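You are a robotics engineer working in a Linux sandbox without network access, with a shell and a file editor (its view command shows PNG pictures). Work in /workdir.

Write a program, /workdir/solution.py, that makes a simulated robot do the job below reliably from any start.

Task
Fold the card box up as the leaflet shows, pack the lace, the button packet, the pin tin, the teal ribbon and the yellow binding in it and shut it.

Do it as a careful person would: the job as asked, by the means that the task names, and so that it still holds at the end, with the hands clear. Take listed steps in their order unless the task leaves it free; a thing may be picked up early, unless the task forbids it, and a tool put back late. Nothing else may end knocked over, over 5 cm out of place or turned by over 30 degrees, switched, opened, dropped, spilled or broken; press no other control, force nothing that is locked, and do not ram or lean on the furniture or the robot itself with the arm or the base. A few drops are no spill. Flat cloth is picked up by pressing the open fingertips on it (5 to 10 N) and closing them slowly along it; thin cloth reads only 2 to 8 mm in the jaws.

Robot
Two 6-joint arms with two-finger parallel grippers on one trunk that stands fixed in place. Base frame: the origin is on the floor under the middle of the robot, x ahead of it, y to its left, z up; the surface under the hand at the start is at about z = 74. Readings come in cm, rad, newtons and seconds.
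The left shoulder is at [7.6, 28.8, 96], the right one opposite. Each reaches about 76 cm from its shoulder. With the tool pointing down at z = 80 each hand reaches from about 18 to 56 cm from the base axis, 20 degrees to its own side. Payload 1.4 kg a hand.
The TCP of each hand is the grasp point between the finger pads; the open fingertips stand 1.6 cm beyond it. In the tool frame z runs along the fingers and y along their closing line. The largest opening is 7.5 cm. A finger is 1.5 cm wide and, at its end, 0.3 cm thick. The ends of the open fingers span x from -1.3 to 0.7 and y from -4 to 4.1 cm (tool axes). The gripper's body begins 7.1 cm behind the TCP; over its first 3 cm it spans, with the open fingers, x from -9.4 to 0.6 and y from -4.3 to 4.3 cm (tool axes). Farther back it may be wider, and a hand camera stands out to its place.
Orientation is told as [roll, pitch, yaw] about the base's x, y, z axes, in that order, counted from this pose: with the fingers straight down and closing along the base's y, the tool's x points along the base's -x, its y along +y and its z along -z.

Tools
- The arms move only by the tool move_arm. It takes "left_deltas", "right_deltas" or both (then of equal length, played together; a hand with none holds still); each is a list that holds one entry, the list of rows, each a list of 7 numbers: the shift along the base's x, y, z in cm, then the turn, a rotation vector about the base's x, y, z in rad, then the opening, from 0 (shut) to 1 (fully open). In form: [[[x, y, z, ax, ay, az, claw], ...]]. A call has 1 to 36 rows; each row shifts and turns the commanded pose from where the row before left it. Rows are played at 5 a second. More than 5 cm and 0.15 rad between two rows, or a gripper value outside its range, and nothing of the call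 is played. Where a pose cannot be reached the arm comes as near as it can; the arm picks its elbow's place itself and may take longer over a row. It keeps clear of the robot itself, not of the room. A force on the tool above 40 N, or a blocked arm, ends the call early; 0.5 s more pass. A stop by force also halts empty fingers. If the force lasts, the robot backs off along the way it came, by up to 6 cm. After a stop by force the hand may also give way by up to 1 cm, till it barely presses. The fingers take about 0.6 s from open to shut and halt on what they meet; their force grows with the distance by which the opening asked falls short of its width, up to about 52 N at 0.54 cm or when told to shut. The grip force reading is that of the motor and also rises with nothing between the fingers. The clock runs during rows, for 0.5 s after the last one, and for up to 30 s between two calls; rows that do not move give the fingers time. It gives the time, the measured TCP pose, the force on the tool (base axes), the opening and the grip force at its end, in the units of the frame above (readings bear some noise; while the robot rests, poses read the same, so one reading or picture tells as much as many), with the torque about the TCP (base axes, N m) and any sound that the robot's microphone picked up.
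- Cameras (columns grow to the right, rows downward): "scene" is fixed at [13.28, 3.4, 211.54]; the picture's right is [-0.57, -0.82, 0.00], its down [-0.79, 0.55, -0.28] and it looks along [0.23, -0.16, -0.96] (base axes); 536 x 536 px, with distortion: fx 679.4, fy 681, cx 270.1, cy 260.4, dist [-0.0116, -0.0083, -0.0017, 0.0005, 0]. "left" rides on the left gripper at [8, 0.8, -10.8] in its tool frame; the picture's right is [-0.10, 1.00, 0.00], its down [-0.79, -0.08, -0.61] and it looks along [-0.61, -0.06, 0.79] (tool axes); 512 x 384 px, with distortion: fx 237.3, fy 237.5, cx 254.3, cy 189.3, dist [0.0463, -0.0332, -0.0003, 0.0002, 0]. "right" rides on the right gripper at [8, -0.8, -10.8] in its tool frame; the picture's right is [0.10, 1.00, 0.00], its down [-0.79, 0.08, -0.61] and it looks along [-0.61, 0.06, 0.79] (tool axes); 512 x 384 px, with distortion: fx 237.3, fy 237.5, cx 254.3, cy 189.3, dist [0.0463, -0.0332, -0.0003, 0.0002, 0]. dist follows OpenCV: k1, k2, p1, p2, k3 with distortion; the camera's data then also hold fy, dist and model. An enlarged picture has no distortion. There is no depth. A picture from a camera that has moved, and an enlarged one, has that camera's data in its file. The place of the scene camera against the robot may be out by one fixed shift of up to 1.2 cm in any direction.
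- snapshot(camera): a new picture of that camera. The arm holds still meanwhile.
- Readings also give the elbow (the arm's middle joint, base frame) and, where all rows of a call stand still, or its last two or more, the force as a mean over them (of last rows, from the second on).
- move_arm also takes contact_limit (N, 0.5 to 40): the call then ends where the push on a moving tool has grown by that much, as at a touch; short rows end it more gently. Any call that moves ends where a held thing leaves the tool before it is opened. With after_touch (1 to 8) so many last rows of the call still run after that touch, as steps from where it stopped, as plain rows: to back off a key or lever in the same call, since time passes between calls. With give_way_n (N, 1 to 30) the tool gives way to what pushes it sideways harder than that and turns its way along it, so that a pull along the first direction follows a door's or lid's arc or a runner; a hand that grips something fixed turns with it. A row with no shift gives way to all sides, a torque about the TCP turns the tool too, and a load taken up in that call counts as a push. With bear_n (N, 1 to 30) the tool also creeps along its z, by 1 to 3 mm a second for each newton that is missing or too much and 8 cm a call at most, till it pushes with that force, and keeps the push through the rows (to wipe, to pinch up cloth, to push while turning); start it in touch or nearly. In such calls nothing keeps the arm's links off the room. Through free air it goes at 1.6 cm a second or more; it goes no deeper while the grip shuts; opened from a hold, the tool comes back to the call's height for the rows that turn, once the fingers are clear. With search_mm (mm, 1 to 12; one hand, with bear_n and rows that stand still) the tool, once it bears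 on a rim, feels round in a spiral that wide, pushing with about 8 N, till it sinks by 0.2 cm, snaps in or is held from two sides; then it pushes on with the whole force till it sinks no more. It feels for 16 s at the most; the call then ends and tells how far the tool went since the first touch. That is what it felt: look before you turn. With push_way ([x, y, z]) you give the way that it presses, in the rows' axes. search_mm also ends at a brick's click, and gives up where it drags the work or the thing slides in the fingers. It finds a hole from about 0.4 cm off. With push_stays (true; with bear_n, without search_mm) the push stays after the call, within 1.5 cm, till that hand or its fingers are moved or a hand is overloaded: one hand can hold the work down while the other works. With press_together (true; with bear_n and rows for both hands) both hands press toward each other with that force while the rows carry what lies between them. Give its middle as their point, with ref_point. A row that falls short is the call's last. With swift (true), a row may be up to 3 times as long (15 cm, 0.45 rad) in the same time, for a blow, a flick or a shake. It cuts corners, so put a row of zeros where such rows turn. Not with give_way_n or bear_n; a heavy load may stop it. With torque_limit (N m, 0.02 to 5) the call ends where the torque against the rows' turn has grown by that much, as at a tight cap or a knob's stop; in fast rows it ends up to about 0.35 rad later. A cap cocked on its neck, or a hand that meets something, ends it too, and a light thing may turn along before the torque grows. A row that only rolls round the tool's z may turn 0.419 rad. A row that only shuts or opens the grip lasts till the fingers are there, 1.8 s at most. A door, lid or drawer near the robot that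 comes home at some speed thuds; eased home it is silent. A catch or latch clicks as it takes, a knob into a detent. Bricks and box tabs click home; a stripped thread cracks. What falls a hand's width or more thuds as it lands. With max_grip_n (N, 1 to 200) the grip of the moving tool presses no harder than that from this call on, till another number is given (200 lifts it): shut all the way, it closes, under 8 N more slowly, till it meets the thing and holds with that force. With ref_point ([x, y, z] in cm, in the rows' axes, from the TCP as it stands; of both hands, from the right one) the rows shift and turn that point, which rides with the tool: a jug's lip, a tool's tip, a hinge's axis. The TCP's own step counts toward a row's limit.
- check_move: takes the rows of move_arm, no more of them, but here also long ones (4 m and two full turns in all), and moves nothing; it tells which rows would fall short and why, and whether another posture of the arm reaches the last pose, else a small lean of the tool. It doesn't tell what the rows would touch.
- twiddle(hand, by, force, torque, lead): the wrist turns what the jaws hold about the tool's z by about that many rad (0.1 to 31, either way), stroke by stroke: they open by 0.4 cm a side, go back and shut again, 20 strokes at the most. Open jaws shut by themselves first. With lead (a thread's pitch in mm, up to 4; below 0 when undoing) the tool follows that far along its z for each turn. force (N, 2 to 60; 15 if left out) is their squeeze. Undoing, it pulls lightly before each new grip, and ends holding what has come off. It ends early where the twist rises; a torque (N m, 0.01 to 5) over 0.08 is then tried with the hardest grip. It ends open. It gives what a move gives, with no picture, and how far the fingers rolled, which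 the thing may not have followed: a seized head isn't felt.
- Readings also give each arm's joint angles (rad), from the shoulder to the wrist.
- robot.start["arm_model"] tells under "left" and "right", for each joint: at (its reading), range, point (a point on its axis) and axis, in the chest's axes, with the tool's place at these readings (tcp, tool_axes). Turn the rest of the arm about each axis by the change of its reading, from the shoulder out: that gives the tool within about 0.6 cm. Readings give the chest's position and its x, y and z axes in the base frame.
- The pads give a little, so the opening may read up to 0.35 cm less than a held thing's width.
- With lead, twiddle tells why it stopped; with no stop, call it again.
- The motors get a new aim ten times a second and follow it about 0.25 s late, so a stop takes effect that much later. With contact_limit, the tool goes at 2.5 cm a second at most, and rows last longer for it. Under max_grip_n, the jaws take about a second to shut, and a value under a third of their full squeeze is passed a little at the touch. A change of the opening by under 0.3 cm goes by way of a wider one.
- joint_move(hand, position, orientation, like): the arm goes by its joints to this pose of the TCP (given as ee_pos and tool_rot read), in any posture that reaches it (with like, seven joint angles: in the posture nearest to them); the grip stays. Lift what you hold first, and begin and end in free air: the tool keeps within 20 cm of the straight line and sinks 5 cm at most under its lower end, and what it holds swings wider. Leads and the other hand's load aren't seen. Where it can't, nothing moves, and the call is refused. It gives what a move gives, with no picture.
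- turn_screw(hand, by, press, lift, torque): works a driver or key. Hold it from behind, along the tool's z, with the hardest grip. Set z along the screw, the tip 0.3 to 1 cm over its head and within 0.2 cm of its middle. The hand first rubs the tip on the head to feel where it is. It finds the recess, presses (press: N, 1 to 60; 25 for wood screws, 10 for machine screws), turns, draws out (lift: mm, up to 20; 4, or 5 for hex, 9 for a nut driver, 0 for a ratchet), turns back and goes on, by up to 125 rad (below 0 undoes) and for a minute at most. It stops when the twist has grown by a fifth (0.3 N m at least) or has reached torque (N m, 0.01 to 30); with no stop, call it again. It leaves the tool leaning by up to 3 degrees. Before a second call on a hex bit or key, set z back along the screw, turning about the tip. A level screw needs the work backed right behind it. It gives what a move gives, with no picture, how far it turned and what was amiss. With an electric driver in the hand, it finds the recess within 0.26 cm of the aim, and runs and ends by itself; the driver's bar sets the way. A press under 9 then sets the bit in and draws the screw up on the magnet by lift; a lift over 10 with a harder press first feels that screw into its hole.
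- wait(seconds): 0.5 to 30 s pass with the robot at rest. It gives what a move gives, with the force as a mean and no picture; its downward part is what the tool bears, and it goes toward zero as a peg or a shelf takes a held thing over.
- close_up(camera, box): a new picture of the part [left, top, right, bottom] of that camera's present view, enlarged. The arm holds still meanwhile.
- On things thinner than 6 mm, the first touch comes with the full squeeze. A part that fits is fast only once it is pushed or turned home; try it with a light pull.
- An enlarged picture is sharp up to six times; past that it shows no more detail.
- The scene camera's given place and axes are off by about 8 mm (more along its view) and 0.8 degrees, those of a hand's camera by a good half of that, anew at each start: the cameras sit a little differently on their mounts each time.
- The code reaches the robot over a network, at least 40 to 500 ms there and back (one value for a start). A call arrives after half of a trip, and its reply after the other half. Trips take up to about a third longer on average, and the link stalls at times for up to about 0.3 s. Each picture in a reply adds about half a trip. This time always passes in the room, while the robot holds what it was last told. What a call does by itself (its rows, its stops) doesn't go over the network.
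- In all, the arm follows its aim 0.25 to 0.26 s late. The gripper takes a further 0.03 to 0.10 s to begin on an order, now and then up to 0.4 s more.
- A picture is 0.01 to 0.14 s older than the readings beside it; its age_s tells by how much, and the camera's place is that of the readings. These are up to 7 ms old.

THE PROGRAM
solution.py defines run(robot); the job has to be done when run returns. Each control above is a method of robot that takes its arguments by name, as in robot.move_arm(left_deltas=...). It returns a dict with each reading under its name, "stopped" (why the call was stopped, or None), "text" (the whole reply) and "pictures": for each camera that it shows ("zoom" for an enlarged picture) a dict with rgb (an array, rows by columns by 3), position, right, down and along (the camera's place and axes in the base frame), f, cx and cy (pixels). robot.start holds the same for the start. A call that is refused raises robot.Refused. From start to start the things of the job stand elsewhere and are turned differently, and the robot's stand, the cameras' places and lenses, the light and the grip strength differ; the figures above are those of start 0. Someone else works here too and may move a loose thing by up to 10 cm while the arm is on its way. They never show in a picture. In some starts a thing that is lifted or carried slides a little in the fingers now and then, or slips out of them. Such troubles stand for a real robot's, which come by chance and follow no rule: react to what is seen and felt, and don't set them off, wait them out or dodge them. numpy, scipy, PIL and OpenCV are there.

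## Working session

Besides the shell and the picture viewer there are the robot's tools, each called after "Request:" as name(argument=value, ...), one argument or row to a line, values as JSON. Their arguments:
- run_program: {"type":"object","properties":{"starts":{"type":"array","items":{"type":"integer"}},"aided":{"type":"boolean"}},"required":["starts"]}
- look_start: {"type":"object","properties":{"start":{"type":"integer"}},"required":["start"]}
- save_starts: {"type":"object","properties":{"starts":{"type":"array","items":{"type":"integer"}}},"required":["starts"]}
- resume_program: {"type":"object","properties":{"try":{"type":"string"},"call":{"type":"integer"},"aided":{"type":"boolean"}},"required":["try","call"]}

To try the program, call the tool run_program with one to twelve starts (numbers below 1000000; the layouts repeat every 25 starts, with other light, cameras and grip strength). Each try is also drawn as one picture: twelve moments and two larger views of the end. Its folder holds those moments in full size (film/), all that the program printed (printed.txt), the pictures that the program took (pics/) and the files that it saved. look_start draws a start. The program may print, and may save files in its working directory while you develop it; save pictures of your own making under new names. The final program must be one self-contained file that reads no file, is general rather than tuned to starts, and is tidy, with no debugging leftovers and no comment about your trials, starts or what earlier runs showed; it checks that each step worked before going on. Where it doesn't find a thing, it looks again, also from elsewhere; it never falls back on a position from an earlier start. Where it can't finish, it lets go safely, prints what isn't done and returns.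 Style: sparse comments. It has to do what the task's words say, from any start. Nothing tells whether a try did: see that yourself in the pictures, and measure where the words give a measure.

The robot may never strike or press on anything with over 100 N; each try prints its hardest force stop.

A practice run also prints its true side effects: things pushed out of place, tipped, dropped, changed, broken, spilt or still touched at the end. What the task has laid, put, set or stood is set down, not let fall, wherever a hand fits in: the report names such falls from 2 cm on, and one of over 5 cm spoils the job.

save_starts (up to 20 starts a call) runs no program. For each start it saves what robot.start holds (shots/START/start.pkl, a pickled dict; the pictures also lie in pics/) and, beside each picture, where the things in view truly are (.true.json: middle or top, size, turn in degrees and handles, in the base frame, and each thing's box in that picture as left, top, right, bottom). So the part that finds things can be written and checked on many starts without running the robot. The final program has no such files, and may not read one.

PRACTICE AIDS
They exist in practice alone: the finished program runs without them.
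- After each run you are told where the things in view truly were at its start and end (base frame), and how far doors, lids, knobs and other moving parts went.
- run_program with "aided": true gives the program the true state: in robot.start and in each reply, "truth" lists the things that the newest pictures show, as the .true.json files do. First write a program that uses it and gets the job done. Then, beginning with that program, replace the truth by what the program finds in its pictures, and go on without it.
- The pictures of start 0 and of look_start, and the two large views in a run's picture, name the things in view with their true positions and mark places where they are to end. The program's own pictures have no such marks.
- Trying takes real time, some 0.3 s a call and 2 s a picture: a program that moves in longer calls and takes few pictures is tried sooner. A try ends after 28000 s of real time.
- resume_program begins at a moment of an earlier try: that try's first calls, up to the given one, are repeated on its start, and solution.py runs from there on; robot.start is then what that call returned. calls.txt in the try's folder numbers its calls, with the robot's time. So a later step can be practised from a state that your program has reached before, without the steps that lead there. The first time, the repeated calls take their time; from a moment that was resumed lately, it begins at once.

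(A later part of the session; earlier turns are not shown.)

```bash
cd /workdir && cat src/d_fold.py
```

```text
SIDES = ('near wall', 'far wall')
HOLD_FORCE = 24.0
LIFT_GAP, LIFT_ROLL = 3.5, -12.0


class Crease:
    """A crease that lies on the table, seen along it: x runs inward from it, z up. The edge to be lifted lies
    `reach` outside it, or, where that is negative, on the other side."""

    def __init__(self, box, name, along, camera, lean, reach, lead=15):
        point, out, _ = box.crease(name)
        self.out, self.reach = out * np.sign(reach), abs(reach)
        self.axis = np.cross(self.out, Z)
        self.point, self.camera, self.lean, self.lead = point + along * self.axis, camera, lean, lead

    def at(self, x, z):
        return self.point - x * self.out + z * Z

    def axes(self, roll):
        """Fingers closing across the crease; a positive roll lifts the outer one."""
        side = bearing(self.camera * self.axis) - self.camera * np.clip(self.lean / 2, -6, 6)
        return turn(self.axis, roll) @ attitude(side, side, self.lean)

    def tip(self, outer, w):
        R = self.axes(0)
        return lowest(R, outer * np.sign(R[:, 1] @ self.out) * w / 2)

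    def pose(self, outer, x, z, roll, w):
        return Pose.placing(self.tip(outer, w), self.at(x, z), self.axes(roll), w)

    def force(self, a, push, moment):
        """A push along the panel at the angle a, and what it takes to give this moment."""
        return (moment / self.reach * (Z * cos(a) - self.out * sin(a))) - push * (self.out * cos(a) + Z * sin(a))

    def on_edge(self, a, push=0.0, moment=0.0, under=0.0):
        """The outer pad pressed on the edge of the panel at the angle a: pose, fingertip and force."""
        pose = self.pose(1, -self.reach * cos(a), self.reach * sin(a) - 0.15 - under, LIFT_ROLL + 0.7 * max(0, a - 8), OPEN)
        return pose, self.tip(1, OPEN), self.force(a, push, moment)

    def arc(self, a, under=0.0):
        """The outer finger behind the panel at the angle a."""
        r = self.reach - np.interp(a, [25, 45, 75, 110, 140], [0, 0.4, 1.3, 1.4, 0.9])
        r -= max(0, self.reach - 5) * np.interp(a, [0, 60], [0, 0.22])
        x, z = -r * cos(a) - 0.15 * sin(a), max(-0.15 - under, r * sin(a) - np.interp(a, [25, 45, 75], [0.7 + under, 0.7, 0]))
        w = np.interp(a, [20, 60], [OPEN, LIFT_GAP])
        moment = np.interp(a, [0, 12, 30, 60, 135], [0, 19, 17, 18, 22]) * self.reach / (self.reach - 0.5)
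        return (self.pose(1, x, z, np.interp(a, [50, 110, 140, 170], [-self.lead, 0, 0, -10]), w), self.tip(1, w),
                self.force(a, np.interp(a, [25, 40, 60], [38, 22, 0]) / self.reach, moment))

    def pressed(self, a, force):
        pose, tip, _ = self.arc(a)
        return pose, tip, force * (Z * cos(a + 10) - self.out * sin(a + 10))


class Hands:
    """Ways of holding and moving the box, as it was last seen."""

    def __init__(self, place):
        self.place, self.rig, self.box = place, place.rig, place.box

    def pins(self, spots, force=HOLD_FORCE, worth=lambda spot: 0, states=()):
        """Ways for an arm to pin the card down with its shut fingers, clear of the box in these states too: merit and step."""
        def ways(arm):
            for spot in [p for p in spots if p[0] > self.place.edge + 2]:
                home = bearing(arm.foot - spot)
                for camera, (toward, lean) in itertools.product((-70, -35, 0, 35, 70), [(0, 0), *itertools.product((-90, -45, 0, 45), (14, 28))]):
                    R = attitude(home + arm.sign * camera, home - arm.sign * toward, lean)
                    step = Pose.placing(lowest(R), spot, R), lowest(R), -force * Z
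                    if arm.ease(step) > 1 and (room := min(box.clearance(hand_points(step[0])) for box in (self.box, *states))) > 1.3:
                        yield worth(spot) + min(room, 3) - lean / 15 - abs(camera) / 100, step
        return ways

    def grips(self, wall, places, roll=0.0):
        """Ways for an arm to take a standing wall between its fingers: merit and step."""
        def ways(arm):
            for v, camera, lean in itertools.product(places, (-1, 1), (-24, -12, 0, 12, 24)):
                c = Crease(self.box, wall, 0, camera, lean, 4.8)
                c.point = c.point + self.box.R @ (0, v, 0)
                pose = c.pose(0, 2.4 * sin(roll), 2.4 * cos(roll), roll, 3.5)
                if arm.slack(pose) > 1 and self.box.clearance(hand_points(pose), [wall]) > 0.7:
                    yield -abs(lean) / 25, (pose, 0 * Z, 0 * Z)
        return ways

    def pair(self, works, helps, line=None):
        """The best of the works (merit, arm, key steps, plan), with one of the ways for the other hand to help."""
        best, holds, rated = None, {}, []
        for merit, arm, steps, plan in works:
            slack = min(map(arm.ease, steps))
            if slack > 0.8:
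                rated.append((merit + min(4, slack) / 2, arm, steps, plan))
        for merit, arm, steps, plan in sorted(rated, key=lambda w: -w[0])[:30]:
            holder = self.rig.other(arm)
            if holder not in holds:
                holds[holder] = [(m + min(holder.slack(step[0]), 4) / 2, step[0], holder.sweep([step])) for m, step in helps(holder)]
            swept = arm.sweep(steps)
            for m, pose, bulk in holds[holder]:
                total = merit + m - (0 if line is None else ((pose.p - steps[0][0].p) @ line) ** 2 / 6)
                if (best is None or total > best[0]) and (room := gap(swept, bulk)) > 0.5:
                    total -= max(0, 4 - room) + 2 * max(0, 2.5 - room)
                    if best is None or total > best[0]:
                        best = total, arm, plan, pose, room
        if best is None:
            raise Trouble('the hands cannot both reach the box')
        log('pair', best[1].name, [x for x in best[2] if not isinstance(x, Arm)] if isinstance(best[2], tuple) and len(best[2]) > 2 else '', 'hold', self.box.local(best[3].p), best[3].R[:, 2], 'room %.1f merit %.1f' % (best[4], best[0]))
        return best[1:4]

    def take(self, arm, grip):
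        self.rig.travel(arm, grip.shifted(4 * Z), TABLE + 7)
        self.rig.go(arm, grip, step=2)
        self.rig.settle(arm, grip, 1)
        self.rig.squeeze(arm, 15)
        trace(arm, 0 * Z, 'took')
        arm.holding = True

    def release(self, arm):
        self.rig.send(arm, [arm.order(arm.pose.opened(4))], snap=True, hold=1)
        self.rig.let_up(arm, 5)

    def pin(self, arm, pose, force=HOLD_FORCE, brace=0.0):
        point = lowest(pose.R)
        self.rig.travel(arm, pose.shifted(2 * Z), max(TABLE + 8, self.rig.safe * (arm is self.rig.left)), 0)
        pose = self.rig.touch(arm, pose, point)
        self.rig.send(arm, [arm.pushing(pose, point, -force * Z + k * brace) for k in (0, 1)], step=0.8, swing=0.05)
        trace(arm, point, 'pin')
        arm.holding = True

    def plan_fold(self, name, reach, lead, places, pins, keys):
        works = []
        for arm, along, camera, lean in itertools.product(self.rig.arms, places, (-1, 1), (-20, -10, 10, 20, 30)):
            c = Crease(self.box, name, along, camera, lean, reach, lead)
            works.append((-abs(lean - 8) / 12, arm, keys(c), (along, camera, lean, reach, lead)))
        return self.pair(works, pins, c.axis)

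    def slide(self, goal):
        """Presses a fingertip of each hand on the flat blank and slides it to where the goal lies."""
        rig, box = self.rig, self.box
        shift, swing = goal.origin - box.origin, goal.yaw - box.yaw
        shift, swing = shift * min(1.3, 1 + 2.5 / norm(shift)), swing + np.clip(0.6 * swing, -7, 7)  # the fingers slip a little
        way = [Box(box.origin + t * shift, box.yaw + t * swing) for t in np.linspace(0, 1, int(max(norm(shift) / 2, abs(swing) / 5)) + 2)]
        paths = {}
        for arm, v in ((rig.left, 21), (rig.right, -6)):
            ways = []
            for u, lean in itertools.product((-6, -3, 0, 3, 6), (0, 12, 24)):
                home = bearing(arm.foot - box.at(u, v))
                R = attitude(home, home, lean)
                poses = [Pose.placing(lowest(R), b.at(u, v, THICK), turn(Z, b.yaw - box.yaw) @ R) for b in way]
                inside = min(poses[0].p[0], poses[-1].p[0]) - self.place.edge
                ease = min(arm.ease((pose, lowest(R), 4 * unit(shift) - 6 * Z)) for pose in (poses[0], poses[-1]))
                ways.append((min(4, inside - 2, ease, 4 * box.clearance(hand_points(poses[0])) - 2) - lean / 20 - abs(u) / 10, poses))
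            paths[arm] = max(ways, key=lambda w: w[0])[1]
        for arm, poses in paths.items():
            rig.travel(arm, poses[0].shifted(2 * Z), rig.safe)
            arm.holding = True
            level = rig.touch(arm, poses[0], lowest(poses[0].R)).p - poses[0].p
            paths[arm] = [pose.shifted(level) for pose in poses]
        pull = {arm: 3.5 * (poses[-1].p - poses[0].p) / max(2, norm(poses[-1].p - poses[0].p)) for arm, poses in paths.items()}
        rig.play({arm: [arm.pushing(poses[0], lowest(poses[0].R), -6 * Z)] +
                  [arm.pushing(pose, lowest(pose.R), pull[arm] - 6 * Z) for pose in poses] for arm, poses in paths.items()}, step=1.0, swing=0.06)
        for arm, poses in paths.items():
            log('slid', arm.pose.p - poses[-1].p)
        rig.play({arm: [arm.pushing(arm.pose, lowest(arm.pose.R), -4 * Z), arm.order(arm.pose.shifted(0.5 * Z)), arm.order(arm.pose.shifted(4 * Z))]
                  for arm in paths}, step=1.0, swing=0.06)
        rig.left.holding = rig.right.holding = False

    def drag(self, goal):
        """Takes the box by a side wall and draws it to where the goal lies."""
        box, arm, options = self.box, self.rig.right, []
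        way = [Box(box.origin + t * (goal.origin - box.origin), box.yaw + t * (goal.yaw - box.yaw)) for t in np.linspace(0, 1, 6)]
        for wall in ('near wall', 'far wall'):
            for merit, (grip, _, _) in self.grips(wall, (-2, 0, 2))(arm):
                poses = [Pose(b.at(*box.local(grip.p)), b.R @ box.R.T @ grip.R) for b in way]
                room = min([1.0] + [item.distance(hand_points(grip)) for item in self.place.items.values()])
                options.append((merit + min(3, *map(arm.slack, poses)) + 3 * room, grip, poses))
        if not options:
            raise Trouble('the box is out of reach')
        _, grip, poses = max(options, key=lambda o: o[0])
        self.take(arm, grip)
        self.rig.go(arm, *poses, step=1.5, swing=0.08)
        self.rig.settle(arm, poses[-1], 1)
        self.release(arm)

    def set_up(self, arm, pose, hold, force=HOLD_FORCE, brace=0.0):
        """Brings the working hand over its place and pins the card with the other."""
        self.rig.travel(arm, pose.shifted(6 * Z), self.rig.safe)
        self.pin(self.rig.other(arm), hold, force, brace)

    def loosen(self, name, spots, walls, to=32, roll=0, places=(-5, 0, 5)):
        """Pins a flat panel and tips the rest up by a standing wall, so that the panel's edge stays off the table."""
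        rig, box = self.rig, self.box
        hinge, out, _ = box.crease(name)
        hinge, out = vec(*hinge[:2], TABLE), heading(bearing(out))

        def tipped(pose, a):
            S = turn(np.cross(Z, out), a)
            return Pose.placing(Z, hinge + S @ (pose.at(Z) - hinge), pose.R), Z, S @ Z * 2.5 * (a > 0)
        works = [(merit, arm, [tipped(grip, a) for a in (0, to / 2, to)], grip) for arm, wall in itertools.product(rig.arms, walls)
                 for merit, (grip, _, _) in self.grips(wall, places, roll)(arm) if (hinge - grip.p) @ out > 11]
        arm, grip, hold = self.pair(works, self.pins([box.at(u, v, THICK) for u, v in spots], 20))
        self.set_up(arm, grip, hold, 20)
        self.take(arm, grip)
        grip = arm.pose
        rig.send(arm, [arm.pushing(*tipped(grip, a)) for a in np.linspace(0, to, 6)], step=2, swing=0.08)
        trace(arm, 0 * Z, 'tipped')
        rig.go(arm, *[tipped(grip, a)[0] for a in np.linspace(to, 1, 5)], step=2, swing=0.08)
        self.release(arm)
        rig.let_up(rig.other(arm), 7)


class Tray(Hands):
    """Folds up the side walls, their ears and the double front wall."""

    def find_level(self, arm, c, pose, tip, height):
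        """Brings the finger down on the table beside the panel, and sets the crease's height by it."""
        start = pose.shifted(1.3 * c.out)
        self.rig.travel(arm, start.shifted(2 * Z), TABLE + height)
        c.point = c.point + Z * (self.rig.touch(arm, start, tip).at(tip)[2] - start.at(tip)[2] + 0.08)
        trace(arm, tip, 'touch')

    def lever(self, arm, c, moment, to, under=0.0, push=8.0):
        """Presses the outer pad on the edge and takes it up till the crease gives; False if the edge slips off."""
        rig, (edge, tip, _) = self.rig, c.on_edge(0, under=under)
        if under:
            rig.travel(arm, edge.shifted(1.3 * c.out + 3 * Z), TABLE + 3)
            rig.go(arm, edge.shifted(1.3 * c.out), step=1.0)
        else:
            self.find_level(arm, c, edge, tip, 3)
            edge = c.on_edge(0)[0]
        forces = ((0, 0), (push, 0)) if under else ((0, 4), (push, 4), (push + 1, 3), (push + 1, 2), (push, 1.2))
        rig.send(arm, [arm.pushing(edge, tip, -f * c.out - down * Z) for f, down in forces], step=0.8, swing=0.05, hold=1)
        trace(arm, tip, 'slide')
        found = (arm.pose.at(tip) - edge.at(tip)) @ c.out
        held = abs(found) < 2.2
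        if held:
            c.point = c.point + found * c.out
        for angles in np.linspace(0, to, 12).reshape(4, 3):
            if held:
                rig.send(arm, [arm.pushing(*c.on_edge(a, push, moment * min(1, a / 15), under)) for a in angles], step=1.0, swing=0.06)
                trace(arm, tip, 'up')
                held = norm(arm.pose.at(tip) - c.on_edge(angles[-1], under=under)[0].at(tip)) < 2.5
        return held

    def bend(self, arm, c, to, under=0.0, press=0.0):
        """Gets the outer pad under the panel's edge, pushes it over to the angle, and lets it back gently."""
        rig, (first, tip, _) = self.rig, c.arc(0, under)
        if under:
            rig.travel(arm, first.shifted(1.3 * c.out + 3 * Z), TABLE + 3)
            rig.go(arm, first.shifted(1.3 * c.out), step=1.0)
        else:
            self.find_level(arm, c, first, tip, 3)
        first = c.arc(0, under)[0]
        rig.send(arm, [arm.pushing(first, tip, -f * c.out - (0 if under else 2) * Z) for f in (1, 34 / c.reach)], step=0.8, swing=0.05, hold=1)
        trace(arm, tip, 'slide')
        found = (arm.pose.at(tip) - first.at(tip)) @ c.out + 0.2
        if c.reach < 5 and abs(found) < 1.5:
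            c.point = c.point + found * c.out
        rig.send(arm, [arm.pushing(*c.arc(a, under)) for a in (10, 14, 18, 22, 26, 30, 35)], step=1.0, swing=0.06)
        trace(arm, tip, 'lifted')
        if not rig.follow(arm, [c.arc(a, under) for a in (42, 50, 62, 75, 90, 105, 120) if a < to - 3] + [c.arc(to)] * 2):
            rig.let_up(arm, 2)
            return False
        if press:
            off = arm.pose.p - c.arc(to)[0].p
            for f in np.linspace(8, press, 4):
                pose, tip, force = c.pressed(135 + 1.3 * (f - 6), f)
                rig.bear(arm, pose.shifted(off), tip, force)
                trace(arm, tip, 'press')
        rig.go(arm, *[c.arc(a)[0] for a in np.linspace(to - 5, 0.7 * to - 30, 5)], step=1.2)
        rig.let_up(arm, 4)
        return True

    def loosen_far_wall(self, under):
        box = self.box
        arm, plan, hold = self.plan_fold('far wall', -23.1, 0, (-4, 0, 4), self.pins([box.at(10.8, v, THICK) for v in (-4, 0, 4)]),
                                         lambda c: [c.on_edge(0, -2), c.on_edge(0, 8), c.on_edge(16, 8, 40), c.on_edge(32, 8, 40)])
        c = Crease(box, 'far wall', *plan)
        self.set_up(arm, c.on_edge(0)[0], hold, brace=4 * c.out)
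        held = self.lever(arm, c, 40, 32, under)
        if held:
            self.rig.send(arm, [arm.pushing(*c.on_edge(*step, under)) for step in ((19, 8, 20), (5, 5, 0), (4, -2, 0))], step=1.5, swing=0.08)
        self.rig.let_up(arm, 2)
        self.rig.let_up(self.rig.other(arm), 7)
        return held

    def fold_side(self, name, under=0.0, to=135, press=20):
        box, s = self.box, -1 if name.startswith('near') else 1
        pivot = max(self.place.edge, box.at(-12, 0)[0]) if s > 0 else box.at(9.15, 0)[0]
        pins = self.pins([box.at(s * u, v, THICK) for u in (-6, -4, -2, 0) for v in (-5, 0, 5)], HOLD_FORCE,
                         lambda spot: min(4.5, abs(spot[0] - pivot)), [box.changed({name: a - box.angle[name]}) for a in (60, 90, 120, 155)])
        arm, plan, hold = self.plan_fold(name, 4.8, 14, (-5, 0, 5), pins, lambda c: [
            (c.arc(0)[0].shifted(1.3 * c.out), Z, 0 * Z), *(c.arc(a) for a in (10, 50, 90, to)), c.pressed(155, press)])
        c = Crease(box, name, *plan)
        self.set_up(arm, c.arc(0)[0], hold, brace=3 * c.out)
        done = self.bend(arm, c, to, under, press)
        self.rig.let_up(self.rig.other(arm), 7)
        return done

    def ear_pose(self, name, a, arm, skew, lean, stretch):
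        """A finger's straight edge, low behind the ear at the angle a, and how far its upper part stands before its end.
        Pushed high up, the ear would lean the wall in and dig into the card below."""
        hinge, out, normal = self.box.crease(name)
        normal = heading(bearing(normal))
        n, home, w = normal * cos(a) - out * sin(a), bearing(arm.foot - hinge), 5.0 * (skew != 0)
        middle = wrap(bearing(normal - out) + skew - home)
        R = attitude(home + np.clip(middle + wrap(bearing(n) - bearing(normal - out)), -108, 108), bearing(-n), lean)
        R = turn(np.cross(Z, heading(home)), stretch * np.interp(abs(a - 25), [12, 45], [0, 1])) @ R
        side = -np.sign(skew)
        pusher = finger_points(1, [0])[:, 1] * side >= 0
        end, rise = R @ (0, side * w / 2, 1.6), np.interp(a, [45, 80], [0, 1.4])
        low, high = (finger_points(w, [0]) @ R.T)[pusher] - end, finger_section(R, 3.4 - rise, w)[pusher] - end
        touching = np.vstack([low, high])
        weights = np.exp(touching @ n / 0.15)
        at = hinge - normal * np.interp(a, [60, 135], [0, 1.2]) + 3.8 * (out * cos(a) + normal * sin(a)) - n * THICK / 2 - weights @ touching / weights.sum()
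        rise = max(rise, -0.3 - (finger_points(w, [0]) @ R.T - end)[:, 2].min())
        return Pose(vec(*at[:2], TABLE + 1.2 + rise) - end, R, w), (high @ n).max() - (low @ n).max()

    def ear_works(self, name, arms, angles):
        works, starting = [], angles[0] < 20
        for plan in itertools.product(arms, (0, -75, 75) if starting else (0,), (0, 5, 12), (0, 15)):
            poses, overhangs = zip(*[self.ear_pose(name, a, *plan) for a in angles])
            if not starting or (max(overhangs[1:3]) < 0.1 and all(self.box.clearance(hand_points(p), [name]) > 0.35 for p in poses[1:])):
                works.append((-plan[2] / 20 - max(overhangs[1:]) - 5 * starting * max(-0.2, *overhangs[1:3]), plan[0], [(p, Z, 0 * Z) for p in poses], plan))
        return works

    def push_ear(self, name, arm, plan, start, to):
        poses = [self.ear_pose(name, a, *plan)[0] for a in np.linspace(start, to, 10)]
        self.rig.travel(arm, poses[0], TABLE + 6.5)
        self.rig.go(arm, *poses, step=1.8)
        self.rig.settle(arm, poses[-1], 1)
        trace(arm, vec(0, 0, 1.6), 'ear')
        back = [self.ear_pose(name, a, *plan)[0] for a in np.linspace(to, 0.5 * to, 4)]
        self.rig.go(arm, *back, back[-1].shifted(4 * Z), step=2.0)

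    def fold_ear(self, name, to=158):
        rig, box = self.rig, self.box
        start, behind = box.angle[name] - 20, 1 if 'front' in name else -1
        pins = self.pins([box.at(u, behind * v, THICK) for u in (-4, 0, 4) for v in (4, 6)], 15)
        if start < 20:
            arm, plan, hold = self.pair(self.ear_works(name, rig.arms, (start, 13, 35, 70, 100)), pins)
            self.set_up(arm, self.ear_pose(name, start, *plan)[0], hold, 15)
            self.push_ear(name, arm, plan, start, 100)
            rig.let_up(rig.other(arm), 7)
            start = 25
        arm, plan, hold = self.pair(self.ear_works(name, rig.arms, (start, 70, 110, to)), pins)
        self.set_up(arm, self.ear_pose(name, start, *plan)[0], hold, 15)
        self.push_ear(name, arm, plan, start, to)
        rig.let_up(rig.other(arm), 7)

    def back_pins(self, force=HOLD_FORCE):
        return self.pins([self.box.at(u, v, THICK) for u in (-4, -2, 0, 2, 4) for v in (3, 5, 7)], force)

    def stand_wall(self, name):
        """Pushes a side wall upright from outside; the friction in its crease keeps it there."""
        works = []
        for arm, v, camera, lean in itertools.product(self.rig.arms, (-4.5, -2), (-1, 1), (-24, -12, 0, 12, 24)):
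            c = Crease(self.box, name, 0, camera, lean, 4.8)
            c.point = c.point + self.box.R @ (0, v, 0)
            poses = [c.pose(1, x, z, -5, 3.5) for x, z in ((-2.8, 3.4), (0.1, 3.4), (-0.9, 3.4), (-1.3, 7))]
            if self.box.clearance(hand_points(poses[0]), [name]) > 0.5:
                works.append((-abs(lean) / 30 - v / 5, arm, [(pose, Z, 0 * Z) for pose in poses], (c, poses)))
        arm, (c, poses), hold = self.pair(works, self.back_pins(15))
        self.set_up(arm, poses[0], hold, 15)
        self.rig.travel(arm, poses[0], TABLE + 6.5)
        self.rig.send(arm, [arm.pushing(poses[1], c.tip(1, 3.5), -3 * c.out)], step=1.0)
        trace(arm, c.tip(1, 3.5), 'stand')
        self.rig.go(arm, *poses[2:], step=2.0)

    def wall(self, name):
        box = self.box
        under = 1.0 * (min(box.at(-13.95, v)[0] for v in (-5, 5)) < self.place.edge - 0.5)
        if box.angle[name] < 15:
            if name == 'far wall' and not self.loosen_far_wall(under):
                return
            if name == 'near wall' and not under:
                self.loosen(name, [(-10.7, v) for v in (-4, 0, 4)], ('far wall',))
        self.fold_side(name, under * (name == 'near wall'))

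    def raise_front(self, name):
        box = self.box
        if box.angle[name] < 15:
            self.loosen(name, [(u, -10) for u in (-2, 0, 2)], SIDES, 36)
        arm, plan, hold = self.plan_fold(name, 10, 38, (-1.5, 1.5), self.back_pins(), lambda c: [c.arc(a) for a in (0, 30, 60, 95)])
        c = Crease(box, name, *plan)
        self.set_up(arm, c.arc(0)[0], hold, brace=2 * c.out)
        self.bend(arm, c, 95)

    def lock_front(self, name):
        """Rolls the inner wall over the ears, squeezes both walls together, and leans the gripper's body on their top till the tabs click."""
        rig, box, arm = self.rig, self.box, self.rig.right
        c = Crease(box, name, 5.0, 1, 0, 10)

        def inner(x, z, w, roll, inward=0, down=0):
            return c.pose(-1, x, z, roll, w), c.tip(-1, w), -inward * c.out - down * Z
        over = [inner(-8.6, 5.2, 4, -25), inner(-5.5, 6.3, 4, -25), inner(-2.5, 7.6, 4, -18), inner(-0.3, 8, 5, -10)]
        roll = [inner(*step) for step in ((1.6, 8, 6, -8, 6, 1.5), (3, 7.4, 6, -8, 5, 4), (4, 6.2, 6, -8, 3, 6), (4, 4.8, 6, -8, 1, 7), (3.7, 3.3, 6, -4, 0, 7),
                                          (3.2, 2, 5.2, -2, 0, 6), (2.9, 1, 4.5, 0, -2, 4), (2.8, 0.5, 4.2, 0, -4, 2))]
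        _, _, hold = self.pair([(0, arm, over[:1] + roll[::2], None)], self.back_pins())
        rolled = box.angle['top'] + box.angle['inner'] > 150 and box.angle[name] > 80
        self.set_up(arm, (roll[4] if rolled else over[0])[0].shifted(3 * Z), hold)
        if rolled:
            rig.travel(arm, c.pose(0, 0.35, 1.0, 0, 4), TABLE + 9)
        else:
            rig.travel(arm, over[0][0], TABLE + 9)
            rig.go(arm, *[step[0] for step in over[1:]])
            if not rig.follow(arm, roll):
                return
        clicks, tip, body = rig.clicks, 1.6 * Z, vec(-9.4, 0, -6.9)
        rig.go(arm, c.pose(0, 0.35, 1.0, 0, 0), hold=4, max_grip_n=200)
        trace(arm, tip, 'squeeze')
        if arm.width < 1.4:
            rig.send(arm, [arm.sent], hold=3, max_grip_n=9)
            held = arm.pose
            leaned = [Pose.placing(tip, vec(*held.at(tip)[:2], TABLE + 1.2), turn(box.R @ Y, lean) @ held.R) for lean in (12, 20, 24)]
            rig.go(arm, *leaned, step=1, swing=0.06)
            for force in (6, 12, 18):
                rig.bear(arm, leaned[-1], body, -force * Z)
                trace(arm, body, 'push %d' % force)
                if rig.clicks >= clicks + 2:
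                    break
            rig.go(arm, leaned[-1], step=1.5)
        self.place.tabs += rig.clicks - clicks
        rig.send(arm, [arm.sent.opened(2.6)], hold=2, snap=True)
        rig.let_up(arm, 7)
```

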